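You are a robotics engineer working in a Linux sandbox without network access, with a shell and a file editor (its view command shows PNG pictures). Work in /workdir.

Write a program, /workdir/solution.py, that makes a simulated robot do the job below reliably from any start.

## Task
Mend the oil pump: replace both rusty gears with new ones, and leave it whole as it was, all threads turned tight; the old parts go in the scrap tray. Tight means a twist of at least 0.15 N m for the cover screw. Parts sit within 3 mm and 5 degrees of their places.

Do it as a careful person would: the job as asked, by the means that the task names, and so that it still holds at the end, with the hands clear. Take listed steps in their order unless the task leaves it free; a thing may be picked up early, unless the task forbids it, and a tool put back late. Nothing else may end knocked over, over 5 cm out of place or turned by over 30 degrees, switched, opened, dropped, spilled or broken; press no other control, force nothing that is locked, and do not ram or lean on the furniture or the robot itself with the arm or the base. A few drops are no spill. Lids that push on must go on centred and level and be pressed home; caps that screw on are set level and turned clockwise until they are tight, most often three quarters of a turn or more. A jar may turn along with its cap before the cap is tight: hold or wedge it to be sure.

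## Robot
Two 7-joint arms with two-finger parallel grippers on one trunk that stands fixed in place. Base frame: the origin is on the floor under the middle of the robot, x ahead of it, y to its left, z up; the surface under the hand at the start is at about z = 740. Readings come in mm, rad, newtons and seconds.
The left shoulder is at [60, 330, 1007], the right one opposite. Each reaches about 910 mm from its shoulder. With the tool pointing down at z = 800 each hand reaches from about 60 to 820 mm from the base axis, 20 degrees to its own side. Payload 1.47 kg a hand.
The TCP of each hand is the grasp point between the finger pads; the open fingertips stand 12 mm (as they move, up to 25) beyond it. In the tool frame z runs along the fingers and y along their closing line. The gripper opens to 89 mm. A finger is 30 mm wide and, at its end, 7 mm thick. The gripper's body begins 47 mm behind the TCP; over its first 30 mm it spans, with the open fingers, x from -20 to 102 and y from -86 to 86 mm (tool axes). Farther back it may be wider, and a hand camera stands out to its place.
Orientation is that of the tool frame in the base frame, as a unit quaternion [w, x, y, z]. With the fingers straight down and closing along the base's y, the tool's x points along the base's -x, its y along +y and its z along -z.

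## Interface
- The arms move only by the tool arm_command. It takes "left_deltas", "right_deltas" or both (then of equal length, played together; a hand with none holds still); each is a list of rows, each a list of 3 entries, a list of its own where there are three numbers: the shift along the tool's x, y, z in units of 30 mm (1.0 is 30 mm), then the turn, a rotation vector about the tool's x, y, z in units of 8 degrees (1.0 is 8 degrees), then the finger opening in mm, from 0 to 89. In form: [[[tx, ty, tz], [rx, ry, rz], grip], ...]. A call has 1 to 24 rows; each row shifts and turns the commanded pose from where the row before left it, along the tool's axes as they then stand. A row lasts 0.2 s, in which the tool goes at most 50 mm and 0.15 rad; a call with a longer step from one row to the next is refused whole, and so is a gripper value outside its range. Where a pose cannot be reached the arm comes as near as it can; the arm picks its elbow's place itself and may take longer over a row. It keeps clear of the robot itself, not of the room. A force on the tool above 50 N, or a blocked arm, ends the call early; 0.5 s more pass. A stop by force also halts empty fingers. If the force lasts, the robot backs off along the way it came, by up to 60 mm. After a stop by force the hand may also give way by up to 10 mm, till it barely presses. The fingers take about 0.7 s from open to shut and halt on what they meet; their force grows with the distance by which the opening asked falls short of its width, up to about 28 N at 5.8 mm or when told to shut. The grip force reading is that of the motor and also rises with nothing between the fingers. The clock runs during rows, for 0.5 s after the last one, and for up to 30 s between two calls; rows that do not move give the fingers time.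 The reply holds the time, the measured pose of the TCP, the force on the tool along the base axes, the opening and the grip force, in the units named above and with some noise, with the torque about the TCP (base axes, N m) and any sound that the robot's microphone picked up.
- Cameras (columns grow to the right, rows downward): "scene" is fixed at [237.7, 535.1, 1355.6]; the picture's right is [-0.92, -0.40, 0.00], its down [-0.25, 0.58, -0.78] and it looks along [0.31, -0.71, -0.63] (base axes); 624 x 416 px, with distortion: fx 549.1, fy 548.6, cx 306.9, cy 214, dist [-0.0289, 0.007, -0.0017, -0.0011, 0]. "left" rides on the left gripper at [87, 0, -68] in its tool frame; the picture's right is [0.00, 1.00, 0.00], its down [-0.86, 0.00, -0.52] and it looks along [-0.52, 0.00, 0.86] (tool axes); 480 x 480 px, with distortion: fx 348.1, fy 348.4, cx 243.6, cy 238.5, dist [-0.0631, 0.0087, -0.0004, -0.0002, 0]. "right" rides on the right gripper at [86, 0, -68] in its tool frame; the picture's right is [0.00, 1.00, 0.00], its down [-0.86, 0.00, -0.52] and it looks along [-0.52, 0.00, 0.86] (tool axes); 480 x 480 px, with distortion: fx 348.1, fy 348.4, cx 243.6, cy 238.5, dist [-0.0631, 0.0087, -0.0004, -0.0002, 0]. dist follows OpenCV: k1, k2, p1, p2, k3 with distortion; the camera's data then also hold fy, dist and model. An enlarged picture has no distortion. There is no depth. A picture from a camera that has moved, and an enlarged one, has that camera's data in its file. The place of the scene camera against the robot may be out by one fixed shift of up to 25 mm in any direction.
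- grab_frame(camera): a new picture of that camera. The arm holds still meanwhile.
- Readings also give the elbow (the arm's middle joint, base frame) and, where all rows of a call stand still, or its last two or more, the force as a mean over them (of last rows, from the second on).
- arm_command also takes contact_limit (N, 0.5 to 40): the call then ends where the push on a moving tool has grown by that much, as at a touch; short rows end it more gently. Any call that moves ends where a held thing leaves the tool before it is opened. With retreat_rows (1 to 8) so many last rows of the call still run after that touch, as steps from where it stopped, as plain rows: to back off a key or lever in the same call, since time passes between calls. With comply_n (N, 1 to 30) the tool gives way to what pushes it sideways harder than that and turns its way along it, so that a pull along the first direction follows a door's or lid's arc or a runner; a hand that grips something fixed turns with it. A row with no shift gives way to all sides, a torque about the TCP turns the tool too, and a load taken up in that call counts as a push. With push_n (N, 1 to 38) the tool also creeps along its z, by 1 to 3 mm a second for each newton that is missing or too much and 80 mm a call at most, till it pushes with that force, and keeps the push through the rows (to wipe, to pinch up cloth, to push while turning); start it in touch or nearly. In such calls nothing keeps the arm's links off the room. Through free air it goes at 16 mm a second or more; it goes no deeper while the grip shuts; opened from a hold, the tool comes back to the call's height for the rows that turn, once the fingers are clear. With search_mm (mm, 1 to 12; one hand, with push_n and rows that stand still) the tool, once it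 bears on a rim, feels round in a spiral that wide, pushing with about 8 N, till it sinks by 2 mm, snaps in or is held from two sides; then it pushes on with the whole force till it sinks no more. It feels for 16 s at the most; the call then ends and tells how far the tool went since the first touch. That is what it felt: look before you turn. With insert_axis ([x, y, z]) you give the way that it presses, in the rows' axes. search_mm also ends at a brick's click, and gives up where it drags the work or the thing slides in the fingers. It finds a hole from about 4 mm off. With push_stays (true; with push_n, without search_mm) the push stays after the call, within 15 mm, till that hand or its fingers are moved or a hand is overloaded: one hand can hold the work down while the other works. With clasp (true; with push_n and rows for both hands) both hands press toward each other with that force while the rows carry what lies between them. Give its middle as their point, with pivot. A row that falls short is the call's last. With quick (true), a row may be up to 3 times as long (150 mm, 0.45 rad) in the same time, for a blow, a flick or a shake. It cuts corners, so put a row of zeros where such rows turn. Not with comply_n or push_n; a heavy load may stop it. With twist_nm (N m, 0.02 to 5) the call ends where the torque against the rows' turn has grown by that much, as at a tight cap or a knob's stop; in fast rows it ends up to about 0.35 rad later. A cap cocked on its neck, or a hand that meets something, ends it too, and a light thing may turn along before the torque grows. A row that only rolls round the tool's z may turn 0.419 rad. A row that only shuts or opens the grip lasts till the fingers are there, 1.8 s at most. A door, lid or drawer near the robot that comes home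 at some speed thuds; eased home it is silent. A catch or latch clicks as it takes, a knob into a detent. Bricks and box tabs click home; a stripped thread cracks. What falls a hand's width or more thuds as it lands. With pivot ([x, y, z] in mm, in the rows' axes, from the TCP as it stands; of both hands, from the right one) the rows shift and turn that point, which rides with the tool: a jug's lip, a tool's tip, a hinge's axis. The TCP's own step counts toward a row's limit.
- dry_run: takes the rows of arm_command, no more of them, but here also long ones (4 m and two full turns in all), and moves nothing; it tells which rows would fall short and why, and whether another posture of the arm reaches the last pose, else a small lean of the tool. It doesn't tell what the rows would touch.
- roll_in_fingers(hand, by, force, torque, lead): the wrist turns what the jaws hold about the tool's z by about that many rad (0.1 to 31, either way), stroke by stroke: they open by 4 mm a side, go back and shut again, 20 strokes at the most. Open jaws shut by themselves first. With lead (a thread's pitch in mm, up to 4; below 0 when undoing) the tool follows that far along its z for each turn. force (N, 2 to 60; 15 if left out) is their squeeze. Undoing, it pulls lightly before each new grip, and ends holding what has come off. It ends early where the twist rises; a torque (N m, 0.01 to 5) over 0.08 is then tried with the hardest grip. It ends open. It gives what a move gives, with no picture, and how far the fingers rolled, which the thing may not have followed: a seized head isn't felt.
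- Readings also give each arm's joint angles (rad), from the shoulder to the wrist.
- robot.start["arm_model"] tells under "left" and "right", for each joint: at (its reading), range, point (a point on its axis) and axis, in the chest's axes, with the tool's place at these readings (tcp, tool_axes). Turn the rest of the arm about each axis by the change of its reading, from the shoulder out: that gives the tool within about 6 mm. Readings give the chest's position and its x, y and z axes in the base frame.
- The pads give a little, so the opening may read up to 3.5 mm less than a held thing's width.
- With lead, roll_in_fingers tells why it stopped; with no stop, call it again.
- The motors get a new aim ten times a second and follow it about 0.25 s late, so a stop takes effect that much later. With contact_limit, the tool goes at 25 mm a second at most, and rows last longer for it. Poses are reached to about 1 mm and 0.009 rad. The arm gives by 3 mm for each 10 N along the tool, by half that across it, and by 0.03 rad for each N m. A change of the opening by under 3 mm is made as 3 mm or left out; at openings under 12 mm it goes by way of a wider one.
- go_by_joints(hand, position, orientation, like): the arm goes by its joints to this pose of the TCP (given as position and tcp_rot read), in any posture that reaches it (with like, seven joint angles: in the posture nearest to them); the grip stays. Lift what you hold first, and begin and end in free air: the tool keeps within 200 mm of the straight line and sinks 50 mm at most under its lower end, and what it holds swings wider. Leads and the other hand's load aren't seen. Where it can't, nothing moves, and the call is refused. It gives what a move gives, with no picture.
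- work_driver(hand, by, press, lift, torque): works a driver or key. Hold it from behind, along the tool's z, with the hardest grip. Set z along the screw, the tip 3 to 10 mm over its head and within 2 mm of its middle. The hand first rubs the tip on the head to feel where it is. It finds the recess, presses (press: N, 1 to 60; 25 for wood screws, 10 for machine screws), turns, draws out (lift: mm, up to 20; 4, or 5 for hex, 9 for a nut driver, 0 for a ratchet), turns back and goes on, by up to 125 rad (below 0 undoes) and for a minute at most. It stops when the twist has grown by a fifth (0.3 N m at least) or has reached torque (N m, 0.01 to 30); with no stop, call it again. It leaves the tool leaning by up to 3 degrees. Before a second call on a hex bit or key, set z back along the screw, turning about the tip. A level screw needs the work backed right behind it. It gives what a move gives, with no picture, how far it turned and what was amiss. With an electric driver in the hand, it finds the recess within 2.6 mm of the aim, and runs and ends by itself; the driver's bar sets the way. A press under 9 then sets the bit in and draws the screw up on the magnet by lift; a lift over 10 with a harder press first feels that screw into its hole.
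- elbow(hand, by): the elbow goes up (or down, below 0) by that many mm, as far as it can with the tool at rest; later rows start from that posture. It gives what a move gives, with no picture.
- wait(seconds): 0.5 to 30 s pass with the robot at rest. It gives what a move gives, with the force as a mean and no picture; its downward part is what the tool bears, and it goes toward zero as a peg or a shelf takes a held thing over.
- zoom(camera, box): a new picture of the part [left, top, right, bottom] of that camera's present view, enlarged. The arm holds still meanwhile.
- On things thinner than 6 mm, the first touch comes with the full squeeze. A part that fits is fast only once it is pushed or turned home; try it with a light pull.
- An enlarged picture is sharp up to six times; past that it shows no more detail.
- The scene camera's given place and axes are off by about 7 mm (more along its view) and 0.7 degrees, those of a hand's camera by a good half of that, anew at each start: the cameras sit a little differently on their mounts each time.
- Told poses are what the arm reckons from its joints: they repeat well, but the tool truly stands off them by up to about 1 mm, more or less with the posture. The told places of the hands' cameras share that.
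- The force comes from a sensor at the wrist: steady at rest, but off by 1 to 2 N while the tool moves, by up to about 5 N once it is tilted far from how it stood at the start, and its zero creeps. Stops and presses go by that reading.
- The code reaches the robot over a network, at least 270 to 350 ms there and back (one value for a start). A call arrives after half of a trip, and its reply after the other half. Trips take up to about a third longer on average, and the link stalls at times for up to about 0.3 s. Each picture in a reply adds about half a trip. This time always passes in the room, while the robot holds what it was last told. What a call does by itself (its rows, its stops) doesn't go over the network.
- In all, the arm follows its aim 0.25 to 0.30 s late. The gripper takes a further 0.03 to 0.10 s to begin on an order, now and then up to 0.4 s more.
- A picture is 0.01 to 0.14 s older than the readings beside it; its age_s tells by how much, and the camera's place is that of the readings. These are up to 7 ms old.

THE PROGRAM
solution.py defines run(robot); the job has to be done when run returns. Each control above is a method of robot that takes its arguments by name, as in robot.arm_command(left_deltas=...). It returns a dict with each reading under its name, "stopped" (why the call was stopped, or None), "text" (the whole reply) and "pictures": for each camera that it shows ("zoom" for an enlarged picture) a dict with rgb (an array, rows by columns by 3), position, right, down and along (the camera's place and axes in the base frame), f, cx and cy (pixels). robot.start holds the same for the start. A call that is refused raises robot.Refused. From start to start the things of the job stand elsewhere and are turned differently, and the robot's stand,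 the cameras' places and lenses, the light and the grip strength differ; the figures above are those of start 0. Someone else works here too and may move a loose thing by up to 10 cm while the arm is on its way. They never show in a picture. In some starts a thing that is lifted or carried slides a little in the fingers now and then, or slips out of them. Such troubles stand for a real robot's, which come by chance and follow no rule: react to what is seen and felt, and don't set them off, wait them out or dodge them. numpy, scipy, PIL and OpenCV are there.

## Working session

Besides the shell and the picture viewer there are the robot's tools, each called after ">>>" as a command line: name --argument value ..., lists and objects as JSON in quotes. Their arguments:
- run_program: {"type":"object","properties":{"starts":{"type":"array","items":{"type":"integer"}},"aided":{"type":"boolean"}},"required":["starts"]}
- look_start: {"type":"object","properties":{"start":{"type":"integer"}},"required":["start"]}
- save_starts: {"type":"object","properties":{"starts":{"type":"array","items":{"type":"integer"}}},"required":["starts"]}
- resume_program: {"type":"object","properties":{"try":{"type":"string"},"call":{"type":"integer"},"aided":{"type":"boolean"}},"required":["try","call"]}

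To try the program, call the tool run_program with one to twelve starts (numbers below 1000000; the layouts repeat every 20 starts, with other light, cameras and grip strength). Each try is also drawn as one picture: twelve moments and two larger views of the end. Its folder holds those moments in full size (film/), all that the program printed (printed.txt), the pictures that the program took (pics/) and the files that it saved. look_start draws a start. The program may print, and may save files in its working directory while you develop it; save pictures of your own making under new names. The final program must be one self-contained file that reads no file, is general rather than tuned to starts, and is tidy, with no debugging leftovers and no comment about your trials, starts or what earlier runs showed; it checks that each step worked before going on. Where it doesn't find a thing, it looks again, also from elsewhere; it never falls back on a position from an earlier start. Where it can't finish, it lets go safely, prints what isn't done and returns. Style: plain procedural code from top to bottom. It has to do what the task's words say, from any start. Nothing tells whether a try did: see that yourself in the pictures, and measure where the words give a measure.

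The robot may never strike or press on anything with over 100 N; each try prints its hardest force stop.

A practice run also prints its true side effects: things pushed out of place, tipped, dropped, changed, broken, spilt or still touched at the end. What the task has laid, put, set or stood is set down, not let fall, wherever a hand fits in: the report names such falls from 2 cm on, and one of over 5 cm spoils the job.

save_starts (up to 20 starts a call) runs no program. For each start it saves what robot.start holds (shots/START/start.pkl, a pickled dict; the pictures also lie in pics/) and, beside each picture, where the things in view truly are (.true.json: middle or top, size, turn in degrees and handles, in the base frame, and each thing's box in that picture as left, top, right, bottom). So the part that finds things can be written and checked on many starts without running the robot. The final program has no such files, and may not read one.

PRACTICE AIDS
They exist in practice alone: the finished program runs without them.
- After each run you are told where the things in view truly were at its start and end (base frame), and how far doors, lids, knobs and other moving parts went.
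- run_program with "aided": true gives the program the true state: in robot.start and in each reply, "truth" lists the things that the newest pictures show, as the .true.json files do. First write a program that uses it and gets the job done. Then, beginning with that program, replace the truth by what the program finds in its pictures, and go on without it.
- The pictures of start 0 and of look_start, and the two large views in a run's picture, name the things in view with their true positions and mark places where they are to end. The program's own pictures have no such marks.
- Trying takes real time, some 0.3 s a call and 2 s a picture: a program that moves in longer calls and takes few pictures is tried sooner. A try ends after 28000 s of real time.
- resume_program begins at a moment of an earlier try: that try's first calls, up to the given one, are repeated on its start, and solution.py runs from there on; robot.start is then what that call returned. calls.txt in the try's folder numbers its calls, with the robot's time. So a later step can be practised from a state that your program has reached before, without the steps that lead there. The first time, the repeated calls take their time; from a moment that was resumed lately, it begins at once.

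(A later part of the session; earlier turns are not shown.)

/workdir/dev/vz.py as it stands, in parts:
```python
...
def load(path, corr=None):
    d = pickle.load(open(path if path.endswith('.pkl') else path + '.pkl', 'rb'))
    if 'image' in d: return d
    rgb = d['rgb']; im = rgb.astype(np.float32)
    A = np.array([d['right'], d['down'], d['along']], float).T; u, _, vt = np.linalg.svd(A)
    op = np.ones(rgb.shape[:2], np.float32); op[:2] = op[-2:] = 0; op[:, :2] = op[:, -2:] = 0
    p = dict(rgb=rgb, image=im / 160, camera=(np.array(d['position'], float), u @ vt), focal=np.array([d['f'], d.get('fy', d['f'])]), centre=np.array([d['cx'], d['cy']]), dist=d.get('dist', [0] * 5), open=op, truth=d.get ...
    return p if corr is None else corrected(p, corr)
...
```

```bash
cd /workdir && for s in 16 18; do echo "=== $s"; sed -n '/step 8/,/step 11/p' runs/017_start$s/printed.txt | grep -v truth | cut -c1-170 | head -100; done
```

```text
=== 16
 105.1 #52 == step 8 take_key () real 177
 111.8 #55    measure_loose key KEY pic [17] share 0.77 [309.7, -148.7, 745.5] yaw -76.2 tilt 0.0 n   0.0s
 119.2 #58    take key by right opening 40 w 15.5 lean 0 hold [ 0.2  0.  69.5]
 119.2 #58 == step 9 undo_screw (-1,) real 199
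 128.1 #63    measure_hold  KEY pic [18, 19] share 0.71 [498.1, -24.3, 843.7] yaw 120.5 tilt 1.1 n [-1.01, -0.0, 0.19, -0.11, -0.75, -0.33]  0.1s
 128.1 #63    measure_pump  PUMP_COVERED pic [18] share 0.73 [498.9, -70.1, 739.9] yaw -89.8 tilt 0.0 n   0.1s
 152.0 #76    press_home key calls 13 off [-0.1  0.9 -1.4] lean 0.0 F [-1.  -0.8  2.7]
 152.0 #76    enter_socket  HEAD pic [19] share 0.86 [498.8, -25.8, 826.9] yaw -0.0 tilt 0.0 n   72.4s
 161.3 #79    next_bite z 891.2 F [-0.6 -0.2  0.1]
Setback: the key did not go back into the screw.
 175.5 #87    measure_hold  KEY pic [20, 21] share 0.81 [498.6, -26.0, 843.6] yaw 65.2 tilt 0.8 n [-0.09, 0.12, 0.08, -0.11, 0.01, -0.02]  0.1s
 175.5 #87    measure_pump  PUMP_COVERED pic [20] share 0.74 [499.1, -69.9, 739.7] yaw -89.6 tilt 0.0 n   0.0s
 182.3 #90    press_home key calls 3 off [ 0.4  0.9 -1.9] lean 0.0 F [ 0.8  0.2 -0.5]
 182.3 #90    enter_socket  HEAD pic [21] share 0.75 [498.4, -26.0, 829.7] yaw -0.0 tilt 0.0 n   20.3s
 192.3 #93    next_bite z 893.1 F [0.3 0.3 0.3]
 202.0 #96    next_bite z 894.4 F [0.6 0.1 0. ]
 212.1 #99    next_bite z 895.1 F [ 0.3 -0.1  1. ]
 221.9 #102    next_bite z 896.4 F [ 0.4 -0.1  0.4]
 231.7 #105    next_bite z 897.4 F [ 0.3 -0.2  0.8]
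 241.9 #108    next_bite z 897.9 F [ 0.4 -0.3  0.8]
 251.9 #111    next_bite z 898.0 F [-0.5 -0.6  1.6]
 262.0 #114    next_bite z 897.9 F [ 0.  -0.5  0.8]
 263.2 #115 == step 10 undo_screw (1,) real 509
 267.0 #119    measure_hold  KEY pic [22, 23] share 0.73 [500.2, -114.6, 843.7] yaw 60.6 tilt 0.7 n [-0.29, 0.05, 0.1, -0.04, -0.06, 0.04]  0.1s
 267.0 #119    measure_pump  PUMP_COVERED pic [22] share 0.65 [498.9, -69.9, 739.9] yaw -89.8 tilt 0.0 n   0.1s
 274.0 #122    press_home key calls 3 off [-0.2  0.2  1.3] lean 0.0 F [-0.1 -0.2  0.4]
 274.0 #122    enter_socket  HEAD pic [23] share 0.81 [498.4, -115.4, 828.9] yaw -0.0 tilt 0.0 n   17.0s
 284.1 #125    next_bite z 895.4 F [-0.3 -0.8  0.1]
 293.9 #128    next_bite z 895.4 F [-0.1 -0.4  0.6]
 303.9 #131    next_bite z 895.4 F [-0.2 -0.5  0.2]
 313.9 #134    next_bite z 895.5 F [-0.2 -0.2  0.5]
 323.9 #137    next_bite z 895.4 F [-0.4 -0.5  0.6]
Setback: the screw has come up by only 4.4 mm.
 329.9 #142    measure_hold  KEY pic [24, 25] share 0.79 [499.6, -113.6, 848.7] yaw 115.8 tilt 1.0 n [-0.02, -0.05, -0.02, 0.03, -0.02, -0.08]  0.1s
 329.9 #142    measure_pump  PUMP_COVERED pic [24] share 0.69 [498.8, -70.2, 740.0] yaw -89.8 tilt 0.0 n   0.1s
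 337.7 #145    press_home key calls 3 off [0.3 0.1 1.2] lean 0.0 F [-0.5 -0.6  0.3]
 337.7 #145    enter_socket  HEAD pic [25] share 0.90 [499.5, -115.8, 829.2] yaw 0.0 tilt 0.0 n   22.1s
 347.2 #148    next_bite z 895.5 F [-0.5 -0.3  0.5]
 357.1 #151    next_bite z 895.5 F [ 0.  -0.2  0.4]
 367.0 #154    next_bite z 895.5 F [-0.2 -0.2  0.8]
 376.9 #157    next_bite z 895.3 F [-0.5 -0.2  0.4]
 386.7 #160    next_bite z 895.6 F [-0.5 -0.3  0.9]
Setback: the screw has come up by only 4.6 mm.
 392.6 #165    measure_hold  KEY pic [26, 27] share 0.79 [499.2, -114.8, 849.1] yaw 115.8 tilt 0.9 n [-0.14, 0.02, 0.08, -0.0, -0.01, 0.02]  0.1s
 392.6 #165    measure_pump  PUMP_COVERED pic [26] share 0.71 [498.8, -70.3, 740.1] yaw -89.8 tilt 0.0 n   0.1s
 400.1 #168    press_home key calls 3 off [0.5 0.5 1.3] lean 0.0 F [-0.7 -0.5  0.5]
 400.1 #168    enter_socket  HEAD pic [27] share 0.90 [499.5, -115.9, 829.1] yaw 0.0 tilt 0.0 n   26.3s
 409.7 #171    next_bite z 895.4 F [-0.4 -0.5  0.2]
 420.1 #174    next_bite z 895.5 F [-0.4 -0.4  0.7]
 430.0 #177    next_bite z 895.4 F [-0.6 -0.7  0.6]
 441.6 #180    next_bite z 895.3 F [-0.4 -0.3  0.4]
 451.8 #183    next_bite z 895.2 F [-0.1 -0.6  0.8]
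Setback: the screw has come up by only 4.2 mm.
 457.9 #188    measure_hold  KEY pic [28, 29] share 0.78 [498.6, -114.9, 848.3] yaw 115.9 tilt 1.0 n [-0.04, 0.02, -0.0, -0.02, -0.02, -0.01]  0.1s
 457.9 #188    measure_pump  PUMP_COVERED pic [28] share 0.69 [498.8, -70.1, 739.9] yaw -89.8 tilt 0.0 n   0.0s
 465.3 #191    press_home key calls 3 off [ 1.4 -0.   1.2] lean 0.0 F [-0.2 -0.5  0.6]
 465.3 #191    enter_socket  HEAD pic [29] share 0.90 [499.4, -115.8, 829.1] yaw 0.0 tilt 0.0 n   34.2s
 474.7 #194    next_bite z 895.4 F [-0.6 -0.5  0.3]
 484.6 #197    next_bite z 895.4 F [-0.5 -0.5  0.9]
 494.6 #200    next_bite z 895.3 F [-0.1  0.   0.4]
 504.5 #203    next_bite z 895.4 F [-0.3 -0.2  1. ]
 514.5 #206    next_bite z 895.5 F [-0.6 -0.2  0.6]
Setback: the screw has come up by only 4.5 mm.
 520.7 #211    measure_hold  KEY pic [30, 31] share 0.78 [499.2, -114.6, 848.2] yaw 115.5 tilt 0.9 n [-0.09, -0.02, 0.06, 0.02, -0.01, -0.01]  0.1s
 520.7 #211    measure_pump  PUMP_COVERED pic [30] share 0.70 [499.0, -70.1, 740.0] yaw -89.8 tilt 0.0 n   0.1s
 527.9 #214    press_home key calls 3 off [0.2 0.  1.3] lean 0.0 F [-0.3  0.1  0.1]
 527.9 #214    enter_socket  HEAD pic [31] share 0.90 [499.7, -115.7, 829.0] yaw 0.0 tilt 0.0 n   24.2s
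 537.4 #217    next_bite z 895.3 F [-0.4 -0.2  0.5]
 547.5 #220    next_bite z 895.2 F [-0.5 -0.3  0.7]
 557.5 #223    next_bite z 895.4 F [-0.6 -0.3  0.5]
 567.3 #226    next_bite z 895.5 F [-0.7  0.   0.7]
 577.4 #229    next_bite z 895.3 F [-0.5 -0.1  0.3]
Setback: the screw has come up by only 4.2 mm.
 582.2 #234    measure_hold  KEY pic [32, 33] share 0.73 [498.9, -115.3, 847.7] yaw 56.4 tilt 1.0 n [0.05, 0.03, -0.07, -0.02, 0.01, 0.04]  0.1s
 582.2 #234    measure_pump  PUMP_COVERED pic [32] share 0.67 [498.8, -69.9, 739.8] yaw -89.7 tilt 0.0 n   0.0s
 589.2 #237    press_home key calls 3 off [ 0.8  1.5 -0.9] lean 0.0 F [0.5 2.4 1.3]
 589.2 #237    enter_socket  HEAD pic [33] share 0.83 [498.3, -115.3, 828.8] yaw 0.0 tilt 0.0 n   19.6s
 598.6 #240    next_bite z 896.3 F [-0.6 -0.2  0.2]
Setback: the key did not go back into the screw.
 612.9 #248    measure_hold  KEY pic [34, 35] share 0.71 [499.3, -113.7, 849.8] yaw 56.4 tilt 0.9 n [-0.11, 0.16, 0.03, -0.13, -0.05, 0.02]  0.1s
 612.9 #248    measure_pump  PUMP_COVERED pic [34] share 0.67 [498.9, -69.9, 740.0] yaw -89.7 tilt 0.0 n   0.0s
 620.3 #251    press_home key calls 3 off [ 0.3 -0.4  1.3] lean 0.0 F [-0.5 -0.3  0.6]
 620.3 #251    enter_socket  HEAD pic [35] share 0.81 [498.2, -115.5, 830.1] yaw -0.0 tilt 0.0 n   23.4s
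 630.2 #254    next_bite z 896.5 F [-0.4  0.2  0.7]
 640.4 #257    next_bite z 896.6 F [-0.4 -0.2  0.6]
 650.5 #260    next_bite z 896.4 F [-0.6 -0.1  0.4]
 660.5 #263    next_bite z 896.3 F [-0.4 -0.3  0.5]
Setback: the screw has come up by only 5.2 mm.
HALT
 661.9 #264 END real 1401
=== 18
 257.5 #126 == step 8 take_key () real 434
 269.0 #130    measure_loose key KEY pic [33] share 0.80 [366.7, -282.2, 745.4] yaw -78.6 tilt 0.0 n   0.0s
 278.6 #135    take key by right opening 40 w 15.6 lean 0 hold [ 0.   0.  69.3]
 278.6 #135 == step 9 undo_screw (-1,) real 461
 287.4 #140    measure_hold  KEY pic [34, 35] share 0.77 [551.2, -27.0, 844.4] yaw 119.5 tilt 0.3 n [0.89, 0.13, -0.28, -0.14, 0.22, -0.03]  0.1s
 287.4 #140    measure_pump  PUMP_COVERED pic [34] share 0.76 [550.0, -70.3, 739.9] yaw -90.1 tilt 0.0 n   0.1s
 293.9 #143    press_home key calls 3 off [-0.1  0.2 -2.6] lean 0.0 F [0.4 0.  1.4]
 293.9 #143    enter_socket  HEAD pic [35] share 0.93 [550.7, -26.9, 828.8] yaw 0.0 tilt 0.0 n   27.9s
Setback: the key did not go back into the screw.
 308.7 #151    measure_hold  KEY pic [36, 37] share 0.73 [549.8, -25.6, 843.9] yaw 121.4 tilt 0.3 n [-0.04, -0.18, 0.08, 0.15, -0.05, 0.03]  0.1s
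 308.7 #151    measure_pump  PUMP_COVERED pic [36] share 0.75 [549.9, -70.3, 739.7] yaw -90.1 tilt 0.0 n   0.0s
 315.3 #154    press_home key calls 3 off [-0.  -0.4 -2.2] lean 0.0 F [-0.1  0.1  0.3]
 315.3 #154    enter_socket  HEAD pic [37] share 0.92 [550.5, -26.8, 829.2] yaw -0.0 tilt 0.0 n   18.3s
Setback: the key did not go back into the screw.
 330.2 #162    measure_hold  KEY pic [38, 39] share 0.74 [550.0, -26.0, 845.3] yaw 121.5 tilt 0.3 n [-0.0, -0.09, 0.04, 0.07, 0.01, -0.0]  0.1s
 330.2 #162    measure_pump  PUMP_COVERED pic [38] share 0.74 [549.9, -70.1, 739.9] yaw -90.1 tilt 0.0 n   0.1s
 337.0 #165    press_home key calls 3 off [-0.1 -0.  -2.1] lean 0.0 F [-0.4 -0.6  1.3]
 337.0 #165    enter_socket  HEAD pic [39] share 0.91 [550.4, -26.4, 829.7] yaw -0.0 tilt 0.0 n   20.0s
 346.5 #168    next_bite z 892.6 F [ 0.2 -0.2  1. ]
Setback: the key did not go back into the screw.
 361.9 #176    measure_hold  KEY pic [40, 41] share 0.72 [550.3, -26.4, 846.4] yaw 121.2 tilt 0.5 n [0.15, -0.04, 0.02, 0.03, 0.03, -0.01]  0.1s
 361.9 #176    measure_pump  PUMP_COVERED pic [40] share 0.74 [550.1, -70.3, 739.8] yaw -90.1 tilt 0.0 n   0.0s
 368.6 #179    press_home key calls 3 off [ 0.1 -0.3  2.1] lean 0.0 F [0.1 0.1 0. ]
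 368.6 #179    enter_socket  HEAD pic [41] share 0.88 [550.4, -26.3, 830.6] yaw 0.0 tilt 0.0 n   21.9s
 378.1 #182    next_bite z 896.5 F [0.2 0.2 0.1]
 388.0 #185    next_bite z 897.5 F [-0.2 -0.7 -0.2]
 397.8 #188    next_bite z 897.5 F [0.3 0.  0. ]
 399.1 #189 == step 10 undo_screw (1,) real 681
 402.7 #193    measure_hold  KEY pic [42, 43] share 0.83 [550.3, -113.4, 843.5] yaw 59.3 tilt 0.4 n [-1.43, 0.07, 0.54, -0.03, -0.61, 0.1]  0.1s
 402.7 #193    measure_pump  PUMP_COVERED pic [42] share 0.73 [549.8, -70.1, 739.6] yaw -89.9 tilt 0.0 n   0.1s
 409.5 #196    press_home key calls 3 off [ 0.5  0.4 -1.2] lean 0.0 F [0.9 2.2 2.1]
 409.5 #196    enter_socket  HEAD pic [43] share 0.79 [549.5, -114.9, 826.8] yaw -0.0 tilt 0.0 n   20.9s
 419.1 #199    next_bite z 891.4 F [0.7 0.9 1.2]
 428.8 #202    next_bite z 892.2 F [0.4 1.  1.1]
 438.7 #205    next_bite z 893.3 F [0.5 0.  1.6]
 448.4 #208    next_bite z 894.5 F [0.8 0.9 0.7]
 458.5 #211    next_bite z 895.4 F [0.8 1.1 0.9]
 468.3 #214    next_bite z 896.6 F [0.  0.4 1.2]
 478.0 #217    next_bite z 897.8 F [0.8 0.8 1.1]
 487.8 #220    next_bite z 897.9 F [0.2 0.6 1.1]
 497.6 #223    next_bite z 898.1 F [0.5 0.2 0.9]
 507.5 #226    next_bite z 897.9 F [0.4 0.3 1.1]
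 508.8 #227 == step 11 stow_key () real 981
```

```bash
cd /workdir && cat dev/vz.py | head -60; cat > /tmp/h1.py <<'E'
import sys, pickle, numpy as np, cv2
sel=[(1,32),(1,34),(1,36),(12,19),(12,21),(12,31),(16,19),(16,23),(16,35),(18,35),(18,41),(18,43)]
ims=[]
for s,i in sel:
    p=pickle.load(open(f'/workdir/runs/017_start{s}/p{i:03d}.pkl','rb'))
    im=p['image'][...,::-1].copy()
    im=cv2.resize(im,(400,400))
    cv2.putText(im,f'{s}:{i} f{p["focal"][0]:.0f}',(5,15),0,0.5,(0,255,0),1)
    ims.append(im)
cv2.imwrite('/tmp/m.png',np.vstack([np.hstack(ims[k:k+4]) for k in (0,4,8)]))
E
python3 /tmp/h1.py
```

```text
import pickle, sys, glob, json, time
for f in sorted(glob.glob('/workdir/src/[a-d]_*.py')): exec(open(f).read())
def load(path, corr=None):
    d = pickle.load(open(path if path.endswith('.pkl') else path + '.pkl', 'rb'))
    if 'image' in d: return d
    rgb = d['rgb']; im = rgb.astype(np.float32)
    A = np.array([d['right'], d['down'], d['along']], float).T; u, _, vt = np.linalg.svd(A)
    op = np.ones(rgb.shape[:2], np.float32); op[:2] = op[-2:] = 0; op[:, :2] = op[:, -2:] = 0
    p = dict(rgb=rgb, image=im / 160, camera=(np.array(d['position'], float), u @ vt), focal=np.array([d['f'], d.get('fy', d['f'])]), centre=np.array([d['cx'], d['cy']]), dist=d.get('dist', [0] * 5), open=op, truth=d.get('truth'), tcp=d.get('tcp'))
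    return p if corr is None else corrected(p, corr)
def tru(p, name): return [t for t in p['truth'] if t['name'] == name and 'centre' in t]
def ortho(p, centre, half, step):
    return sample(p['rgb'], to_pixels(p, ground(np.array(centre, float), half, step)))
def overlay(p, items, k=2, col=(0, 255, 0)):
    im = cv2.resize(p['rgb'], None, fx=k, fy=k, interpolation=cv2.INTER_CUBIC)
    for body, pose in items:
        i = seen_edges(body, pose, p['camera'][0])
        a, b = [(to_pixels(p, placed(pose, body['points'][i] + s * body['steps'][i])) + 0.5) * k - 0.5 for s in (-0.25, 0.25)]
        for q, r in zip(a, b): cv2.line(im, tuple(int(x) for x in q * 16), tuple(int(x) for x in r * 16), col, 1, cv2.LINE_AA, 4)
    return im
def sheet(path, ims, cols, size=None, labels=None):
    size = size or ims[0].shape[1]
    h = int(size * ims[0].shape[0] / ims[0].shape[1])
    out = np.zeros((h * ((len(ims) - 1) // cols + 1), size * cols, 3), np.uint8)
    for i, im in enumerate(ims):
        if im.dtype != np.uint8: im = (np.clip(im, 0, 1) * 255).astype(np.uint8)
        if im.ndim == 2: im = np.dstack([im] * 3)
        t = cv2.resize(im, (size, h), interpolation=cv2.INTER_AREA if im.shape[1] > size else cv2.INTER_CUBIC).copy()
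        if labels: cv2.putText(t, str(labels[i]), (3, 14), 0, 0.45, (255, 255, 0), 1)
        out[i // cols * h:(i // cols + 1) * h, i % cols * size:(i % cols + 1) * size] = t
    cv2.imwrite(path, out[..., ::-1])
def gridded(p, centre, half, step, every=5):
    im = ortho(p, centre, half, step).copy(); n = im.shape[0]; c = n // 2
    for k in range(-int(half // every), int(half // every) + 1):
        x = int(round(c + k * every / step))
        if 0 <= x < n:
            col = (255, 0, 0) if k == 0 else (0, 255, 255) if k % 2 == 0 else (0, 120, 120)
            im[x, ::4] = col; im[::4, x] = col
    return im
def dimfit(build, q, free, sets, spacing, reaches, verbose=True):
    """sets: list of dict(arrange, spreads, n). joint fit of dims"""
    for reach in reaches:
        sol = build(q); B = shape(sol, spacing)
        # sample -> vertex weights
        V = np.vstack(sol); W = []; base = 0
        for corners in sol:
            hull = ConvexHull(corners)
            for face, others in enumerate(hull.neighbors):
                for k, other in enumerate(others):
                    if other < face or hull.equations[face, :3] @ hull.equations[other, :3] > 0.9999: continue
                    ia, ib = np.delete(hull.simplices[face], k); c = int(np.ceil(length(corners[ib] - corners[ia]) / spacing))
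                    W += [(base + ia, base + ib, (i + .5) / c) for i in range(c)]
            base += len(corners)
        W = np.array(W); ia, ib, fr = W[:, 0].astype(int), W[:, 1].astype(int), W[:, 2:]
        D = []
        for k in free:
            dV = (np.vstack(build(dict(q, **{k: q[k] + 0.01}))) - V) / 0.01; D.append(dV[ia] * (1 - fr) + dV[ib] * fr)
        H = np.eye(len(free)) * 2.0; g = np.zeros(len(free)); shares = []
        for S in sets:
            n0 = S['n']; ar = S['arrange']
```

View /tmp/m.png

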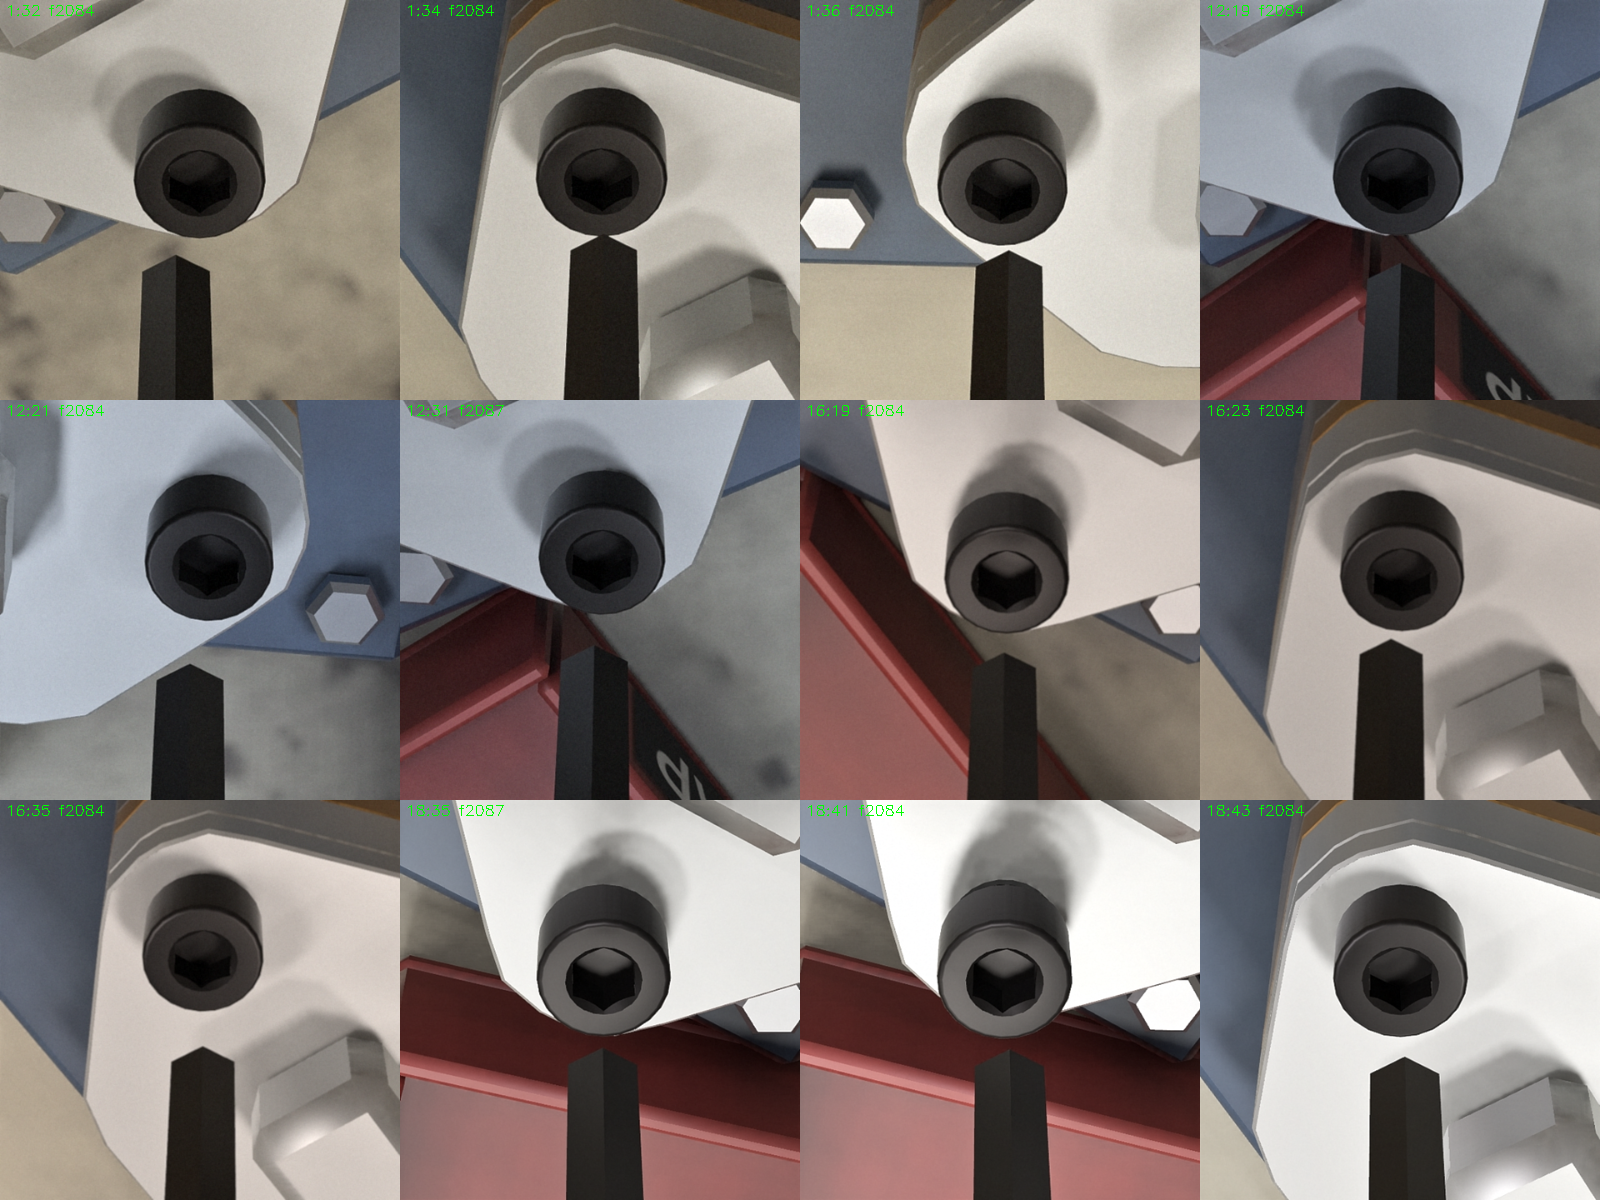

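```bash
cd /workdir && f(){ awk -v a=$2 -v b=$3 '{n=substr($2,2)+0; if(n>=a&&n<=b) print}' runs/017_start$1/moves.txt | sed 's/the push on the tool has grown.*|/PUSH |/' | cut -c1-230; echo; }; f 18 138 190; f 16 74 93; f 1 138 148
```

```text
 287.4 #138 right wait rows 0 {'seconds': 0.5} p [550.9, -26.0, 913.4] roll 87.7 lean 0.0 F [-0.2, -0.1, 0.3] T [0.04, 0.0, 0.01] w 15.6 gf 28 |  | 
 289.7 #141 right arm_ rows 1  p [549.8, -25.7, 909.9] roll 87.6 lean 0.0 F [0.1, 0.0, 0.3] T [0.02, 0.04, 0.01] w 15.6 gf 29 |  | 
 291.1 #142 right wait rows 0 {'seconds': 0.5} p [549.9, -25.7, 910.1] roll 87.6 lean 0.0 F [0.2, -0.3, 0.2] T [0.07, 0.05, 0.01] w 15.6 gf 28 |  | 
 293.9 #143 right arm_ rows 10 {'contact_limit': 5} p [550.2, -25.8, 890.4] roll 87.7 lean 0.1 F [0.4, 0.0, 1.4] T [0.07, 0.08, 0.0] w 15.6 gf 28 |  | 
 297.2 #144 right arm_ rows 12 {'twist_nm': 1.5} p [549.8, -25.9, 890.8] roll 331.5 lean 0.2 F [-0.1, 1.2, 0.8] T [0.07, 0.06, -0.01] w 15.6 gf 28 |  | 
 301.3 #145 right arm_ rows 16  p [550.2, -26.3, 898.5] roll 29.9 lean 0.1 F [0.3, -0.2, -0.1] T [0.04, 0.07, 0.0] w 15.6 gf 28 |  | 
 303.0 #146 right arm_ rows 5 {'contact_limit': 4} p [549.9, -25.7, 894.5] roll 29.7 lean 0.1 F [-0.4, 0.0, -0.2] T [0.05, 0.07, -0.01] w 15.6 gf 28 | stopped in row 4 (right hand): the force on the tool changed by as much as was 
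 304.0 #147 right arm_ rows 1  p [550.1, -26.2, 906.7] roll 29.8 lean 0.2 F [0.1, -0.3, 0.1] T [0.07, 0.04, 0.0] w 15.6 gf 28 |  | 
 307.3 #148 right arm_ rows 12  p [549.7, -24.9, 913.2] roll 89.4 lean 0.1 F [0.3, 0.4, -0.1] T [-0.05, 0.06, -0.01] w 15.6 gf 28 |  | 
 308.7 #149 right wait rows 0 {'seconds': 0.5} p [549.5, -24.7, 913.0] roll 89.4 lean 0.1 F [-0.1, 0.0, 0.3] T [0.02, 0.0, 0.0] w 15.6 gf 28 |  | 
 311.1 #152 right arm_ rows 1  p [550.1, -26.2, 910.0] roll 90.1 lean 0.3 F [0.4, 0.2, -0.3] T [-0.02, 0.07, 0.01] w 15.6 gf 28 |  | 
 312.4 #153 right wait rows 0 {'seconds': 0.5} p [550.0, -26.0, 910.0] roll 90.0 lean 0.1 F [0.5, 0.1, 0.1] T [0.0, 0.08, 0.01] w 15.6 gf 28 |  | 
 315.3 #154 right arm_ rows 10 {'contact_limit': 5} p [550.0, -26.5, 891.2] roll 90.1 lean 0.4 F [-0.1, 0.1, 0.3] T [-0.03, 0.02, 0.0] w 15.6 gf 28 |  | 
 318.6 #155 right arm_ rows 12 {'twist_nm': 1.5} p [549.9, -26.3, 892.1] roll 331.8 lean 0.6 F [-0.9, -0.7, 0.8] T [-0.03, 0.16, -0.02] w 15.6 gf 28 |  | 
 322.8 #156 right arm_ rows 16  p [550.0, -26.2, 899.9] roll 29.8 lean 0.5 F [-0.1, 0.0, 0.4] T [0.01, 0.0, -0.01] w 15.6 gf 28 |  | 
 324.5 #157 right arm_ rows 5 {'contact_limit': 4} p [549.7, -26.1, 895.5] roll 29.8 lean 0.5 F [-0.4, -0.1, 1.0] T [0.0, 0.09, 0.01] w 15.6 gf 28 | stopped in row 4 (right hand): the force on the tool changed by as much as was as
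 325.6 #158 right arm_ rows 1  p [549.7, -26.2, 907.5] roll 29.8 lean 0.4 F [0.2, 0.1, -0.1] T [-0.01, 0.04, -0.02] w 15.6 gf 28 |  | 
 328.9 #159 right arm_ rows 12  p [549.9, -25.4, 914.8] roll 89.6 lean 0.3 F [0.6, 0.3, 0.3] T [-0.02, 0.09, 0.0] w 15.6 gf 28 |  | 
 330.2 #160 right wait rows 0 {'seconds': 0.5} p [549.9, -25.2, 914.4] roll 89.7 lean 0.4 F [0.1, 0.1, 0.2] T [-0.01, 0.04, -0.01] w 15.6 gf 28 |  | 
 332.8 #163 right arm_ rows 1  p [549.7, -25.2, 911.3] roll 89.5 lean 0.3 F [0.1, 0.0, 0.1] T [0.02, 0.04, 0.0] w 15.6 gf 27 |  | 
 334.1 #164 right wait rows 0 {'seconds': 0.5} p [549.8, -25.2, 911.3] roll 89.6 lean 0.3 F [0.1, 0.2, 0.0] T [-0.01, 0.04, 0.0] w 15.6 gf 28 |  | 
 337.0 #165 right arm_ rows 10 {'contact_limit': 5} p [549.7, -25.7, 891.8] roll 89.6 lean 0.3 F [-0.4, -0.6, 1.3] T [0.03, 0.08, 0.0] w 15.6 gf 28 |  | 
 340.3 #166 right arm_ rows 12 {'twist_nm': 1.5} p [549.6, -26.1, 892.5] roll 331.8 lean 0.4 F [0.4, -0.2, 0.8] T [0.0, 0.06, 0.0] w 15.6 gf 28 |  | 
 344.5 #167 right arm_ rows 16  p [549.6, -25.0, 899.7] roll 29.9 lean 0.3 F [0.6, -0.3, 0.6] T [0.08, 0.1, 0.0] w 15.6 gf 28 |  | 
 346.5 #168 right arm_ rows 5 {'contact_limit': 4} p [549.9, -26.1, 892.6] roll 30.1 lean 0.3 F [0.2, -0.2, 1.0] T [0.01, 0.04, 0.01] w 15.6 gf 28 | stopped in row 5 (right hand): the force on the tool changed by as much as was as
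 350.1 #169 right arm_ rows 14 {'twist_nm': 1.5} p [550.0, -25.8, 893.8] roll 331.5 lean 0.3 F [0.4, -0.3, 1.3] T [0.04, 0.06, -0.01] w 15.6 gf 27 |  | 
 354.2 #170 right arm_ rows 16  p [549.9, -25.4, 900.8] roll 29.9 lean 0.4 F [0.0, -0.1, 0.2] T [0.03, 0.01, 0.0] w 15.6 gf 28 |  | 
 355.9 #171 right arm_ rows 5 {'contact_limit': 4} p [549.8, -25.9, 897.0] roll 30.0 lean 0.3 F [-0.2, -0.2, -0.2] T [-0.05, 0.03, 0.0] w 15.6 gf 28 | stopped in row 4 (right hand): the force on the tool changed by as much as was 
 357.0 #172 right arm_ rows 1  p [549.6, -25.7, 909.3] roll 30.0 lean 0.4 F [0.1, -0.1, 0.3] T [0.03, 0.03, 0.0] w 15.6 gf 27 |  | 
 360.5 #173 right arm_ rows 12  p [549.1, -24.4, 915.3] roll 89.1 lean 0.3 F [0.5, -0.2, -0.2] T [0.02, 0.09, -0.01] w 15.6 gf 28 |  | 
 361.9 #174 right wait rows 0 {'seconds': 0.5} p [549.5, -25.2, 915.6] roll 89.2 lean 0.3 F [0.3, 0.2, -0.2] T [-0.02, 0.06, 0.0] w 15.6 gf 28 |  | 
 364.1 #177 right arm_ rows 1  p [549.4, -25.2, 912.5] roll 90.1 lean 0.3 F [0.0, 0.0, 0.2] T [0.0, 0.02, 0.01] w 15.6 gf 28 |  | 
 365.5 #178 right wait rows 0 {'seconds': 0.5} p [549.4, -25.2, 912.5] roll 90.1 lean 0.3 F [-0.1, -0.1, 0.2] T [0.03, 0.0, 0.01] w 15.6 gf 28 |  | 
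 368.6 #179 right arm_ rows 11 {'contact_limit': 5} p [549.8, -25.8, 896.9] roll 89.6 lean 0.3 F [0.1, 0.1, 0.0] T [-0.02, 0.01, -0.01] w 15.6 gf 28 | stopped in row 11 (right hand): the force on the tool changed by as much as was
 371.9 #180 right arm_ rows 12 {'twist_nm': 1.5} p [550.0, -24.6, 898.5] roll 332.0 lean 0.2 F [0.7, -0.3, 0.3] T [0.01, 0.11, 0.01] w 15.6 gf 28 |  | 
 376.1 #181 right arm_ rows 16  p [550.0, -24.8, 905.6] roll 30.3 lean 0.3 F [0.1, 0.1, -0.4] T [-0.01, 0.03, -0.01] w 15.6 gf 28 |  | 
 378.1 #182 right arm_ rows 5 {'contact_limit': 4} p [549.8, -25.5, 896.5] roll 30.3 lean 0.3 F [0.2, 0.2, 0.1] T [0.0, 0.04, -0.01] w 15.6 gf 28 | stopped in row 5 (right hand): the force on the tool changed by as much as was ask
 381.8 #183 right arm_ rows 14 {'twist_nm': 1.5} p [549.8, -25.0, 898.0] roll 331.7 lean 0.3 F [0.1, -0.2, -0.1] T [0.06, 0.03, -0.01] w 15.6 gf 28 |  | 
 385.9 #184 right arm_ rows 16  p [550.0, -25.2, 905.6] roll 30.2 lean 0.5 F [0.2, 0.0, 0.1] T [0.01, 0.04, 0.01] w 15.6 gf 28 |  | 
 388.0 #185 right arm_ rows 5 {'contact_limit': 4} p [550.0, -25.7, 897.5] roll 29.8 lean 0.2 F [-0.2, -0.7, -0.2] T [-0.04, 0.08, 0.0] w 15.6 gf 28 | stopped in row 5 (right hand): the force on the tool changed by as much as was 
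 391.7 #186 right arm_ rows 14 {'twist_nm': 1.5} p [550.1, -25.3, 899.0] roll 332.1 lean 0.1 F [0.1, -0.6, 0.4] T [0.1, 0.03, 0.02] w 15.6 gf 28 |  | 
 395.8 #187 right arm_ rows 16  p [549.9, -25.0, 906.3] roll 30.2 lean 0.2 F [0.4, 0.2, 0.5] T [-0.01, 0.07, 0.01] w 15.6 gf 28 |  | 
 397.8 #188 right arm_ rows 5 {'contact_limit': 4} p [550.0, -25.3, 897.5] roll 30.2 lean 0.2 F [0.3, 0.0, 0.0] T [0.02, 0.06, 0.0] w 15.6 gf 28 | stopped in row 5 (right hand): the force on the tool changed by as much as was aske
 399.1 #189 right arm_ rows 2  p [549.6, -25.2, 912.6] roll 30.2 lean 0.2 F [0.3, -0.4, 0.2] T [0.07, 0.05, 0.0] w 15.6 gf 28 |  | 
 401.4 #190 right arm_ rows 7  p [550.1, -114.0, 913.3] roll 35.5 lean 0.1 F [0.2, 0.0, 0.1] T [0.01, 0.05, -0.01] w 15.6 gf 28 |  | 

 148.8 #74 right arm_ rows 5 {'contact_limit': 5} p [499.7, -25.7, 894.1] roll 85.2 lean 0.4 F [-0.6, -0.2, 0.1] T [0.05, 0.04, 0.01] w 15.5 gf 28 | stopped in row 5 (right hand): the force on the tool changed by as much as was as
 150.1 #75 right arm_ rows 2  p [499.3, -25.9, 897.7] roll 85.3 lean 0.1 F [-0.1, -0.4, 0.0] T [0.06, -0.03, 0.01] w 15.5 gf 28 |  | 
 152.0 #76 right arm_ rows 5 {'contact_limit': 5} p [499.1, -25.7, 890.3] roll 85.3 lean 0.1 F [-1.0, -0.8, 2.7] T [0.06, 0.0, 0.01] w 15.5 gf 28 |  | 
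 155.2 #77 right arm_ rows 12 {'twist_nm': 1.5} p [498.9, -25.2, 891.2] roll 332.2 lean 0.2 F [-0.1, -0.5, 2.5] T [0.01, -0.02, 0.0] w 15.5 gf 28 |  | 
 159.3 #78 right arm_ rows 16  p [498.7, -25.4, 897.4] roll 30.2 lean 0.2 F [-0.5, -0.3, -0.3] T [0.03, -0.08, 0.02] w 15.5 gf 28 |  | 
 161.3 #79 right arm_ rows 5 {'contact_limit': 4} p [498.8, -25.4, 891.2] roll 29.8 lean 0.1 F [-0.6, -0.2, 0.1] T [0.01, -0.05, 0.0] w 15.5 gf 28 | stopped in row 5 (right hand): the force on the tool changed by as much as was as
 165.0 #80 right arm_ rows 14 {'twist_nm': 1.5} p [499.0, -25.5, 892.3] roll 332.3 lean 0.1 F [-0.5, -0.7, 0.3] T [0.08, -0.02, -0.01] w 15.5 gf 28 |  | 
 169.2 #81 right arm_ rows 16  p [498.6, -26.2, 899.0] roll 30.2 lean 0.2 F [0.0, -0.3, -0.3] T [0.04, -0.02, 0.0] w 15.5 gf 28 |  | 
 171.0 #82 right arm_ rows 5 {'contact_limit': 4} p [498.7, -25.5, 895.8] roll 30.3 lean 0.2 F [-0.6, -0.1, 0.3] T [0.02, -0.01, 0.01] w 15.5 gf 28 | stopped in row 4 (right hand): the force on the tool changed by as much as was a
 172.2 #83 right arm_ rows 1  p [498.8, -25.8, 908.5] roll 30.3 lean 0.2 F [-0.3, -0.2, -0.1] T [0.02, -0.06, 0.01] w 15.5 gf 28 |  | 
 174.2 #84 right arm_ rows 5  p [498.7, -26.8, 913.6] roll 30.5 lean 0.3 F [-0.3, -0.5, -0.4] T [0.07, -0.05, 0.01] w 15.5 gf 28 |  | 
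 175.5 #85 right wait rows 0 {'seconds': 0.5} p [498.6, -26.8, 913.4] roll 30.5 lean 0.4 F [-0.3, -0.5, -0.2] T [0.07, -0.05, 0.01] w 15.5 gf 28 |  | 
 177.9 #88 right arm_ rows 1  p [497.7, -26.6, 910.2] roll 29.8 lean 0.2 F [-0.2, 0.0, -0.2] T [-0.01, -0.03, 0.01] w 15.5 gf 28 |  | 
 179.3 #89 right wait rows 0 {'seconds': 0.5} p [497.8, -26.5, 910.3] roll 29.8 lean 0.2 F [-0.2, 0.0, -0.3] T [-0.01, -0.03, 0.01] w 15.5 gf 27 |  | 
 182.3 #90 right arm_ rows 10 {'contact_limit': 5} p [498.5, -26.0, 892.6] roll 30.4 lean 0.5 F [0.8, 0.2, -0.5] T [0.08, -0.11, 0.0] w 15.5 gf 28 |  | 
 186.1 #91 right arm_ rows 14 {'twist_nm': 1.5} p [498.4, -25.8, 893.9] roll 332.2 lean 0.5 F [2.2, 0.5, 1.5] T [0.08, -0.15, -0.01] w 15.5 gf 28 |  | 
 190.2 #92 right arm_ rows 16  p [498.7, -26.5, 901.3] roll 30.2 lean 0.3 F [-0.3, 0.0, -0.1] T [-0.01, -0.03, 0.0] w 15.5 gf 28 |  | 
 192.3 #93 right arm_ rows 5 {'contact_limit': 4} p [498.6, -26.2, 893.1] roll 30.3 lean 0.5 F [0.3, 0.3, 0.3] T [0.05, -0.11, 0.0] w 15.5 gf 28 | stopped in row 5 (right hand): the force on the tool changed by as much as was aske

 309.0 #138 left wait rows 0 {'seconds': 0.5} p [600.6, 36.8, 913.2] roll 88.6 lean 0.1 F [0.1, 0.2, 0.1] T [-0.04, 0.03, 0.0] w 15.6 gf 28 |  | 
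 311.4 #141 left arm_ rows 1  p [600.6, 35.0, 910.9] roll 88.7 lean 0.1 F [0.2, -0.1, 0.1] T [0.01, 0.04, 0.01] w 15.6 gf 28 |  | 
 312.7 #142 left wait rows 0 {'seconds': 0.5} p [600.5, 35.2, 910.8] roll 88.7 lean 0.1 F [0.2, 0.1, -0.1] T [-0.02, 0.03, 0.01] w 15.6 gf 28 |  | 
 315.6 #143 left arm_ rows 10 {'contact_limit': 5} p [600.9, 36.4, 892.5] roll 88.6 lean 0.1 F [-1.0, 1.1, 4.9] T [0.06, 0.13, 0.0] w 15.6 gf 28 |  | 
 318.9 #144 left arm_ rows 12 {'twist_nm': 1.5} p [601.1, 35.5, 893.7] roll 332.4 lean 0.1 F [0.4, -1.4, 3.7] T [-0.14, 0.05, -0.01] w 15.6 gf 27 |  | 
 322.9 #145 left arm_ rows 16  p [600.9, 36.5, 899.3] roll 30.3 lean 0.3 F [-0.1, 0.1, -0.1] T [-0.01, -0.01, 0.01] w 15.6 gf 28 |  | 
 324.5 #146 left arm_ rows 5 {'contact_limit': 4} p [601.0, 36.4, 896.6] roll 29.9 lean 0.3 F [0.4, 0.2, -0.1] T [-0.04, 0.03, 0.0] w 15.6 gf 28 | stopped in row 4 (left hand): the force on the tool changed by as much as was asked
 325.6 #147 left arm_ rows 1  p [600.6, 36.3, 908.8] roll 29.9 lean 0.3 F [0.2, 0.1, -0.1] T [-0.01, 0.03, 0.0] w 15.6 gf 29 |  | 
 327.6 #148 left arm_ rows 5  p [601.3, 36.5, 916.3] roll 30.3 lean 0.1 F [0.0, 0.2, -0.2] T [-0.03, 0.01, 0.0] w 15.6 gf 28 |  | 
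```

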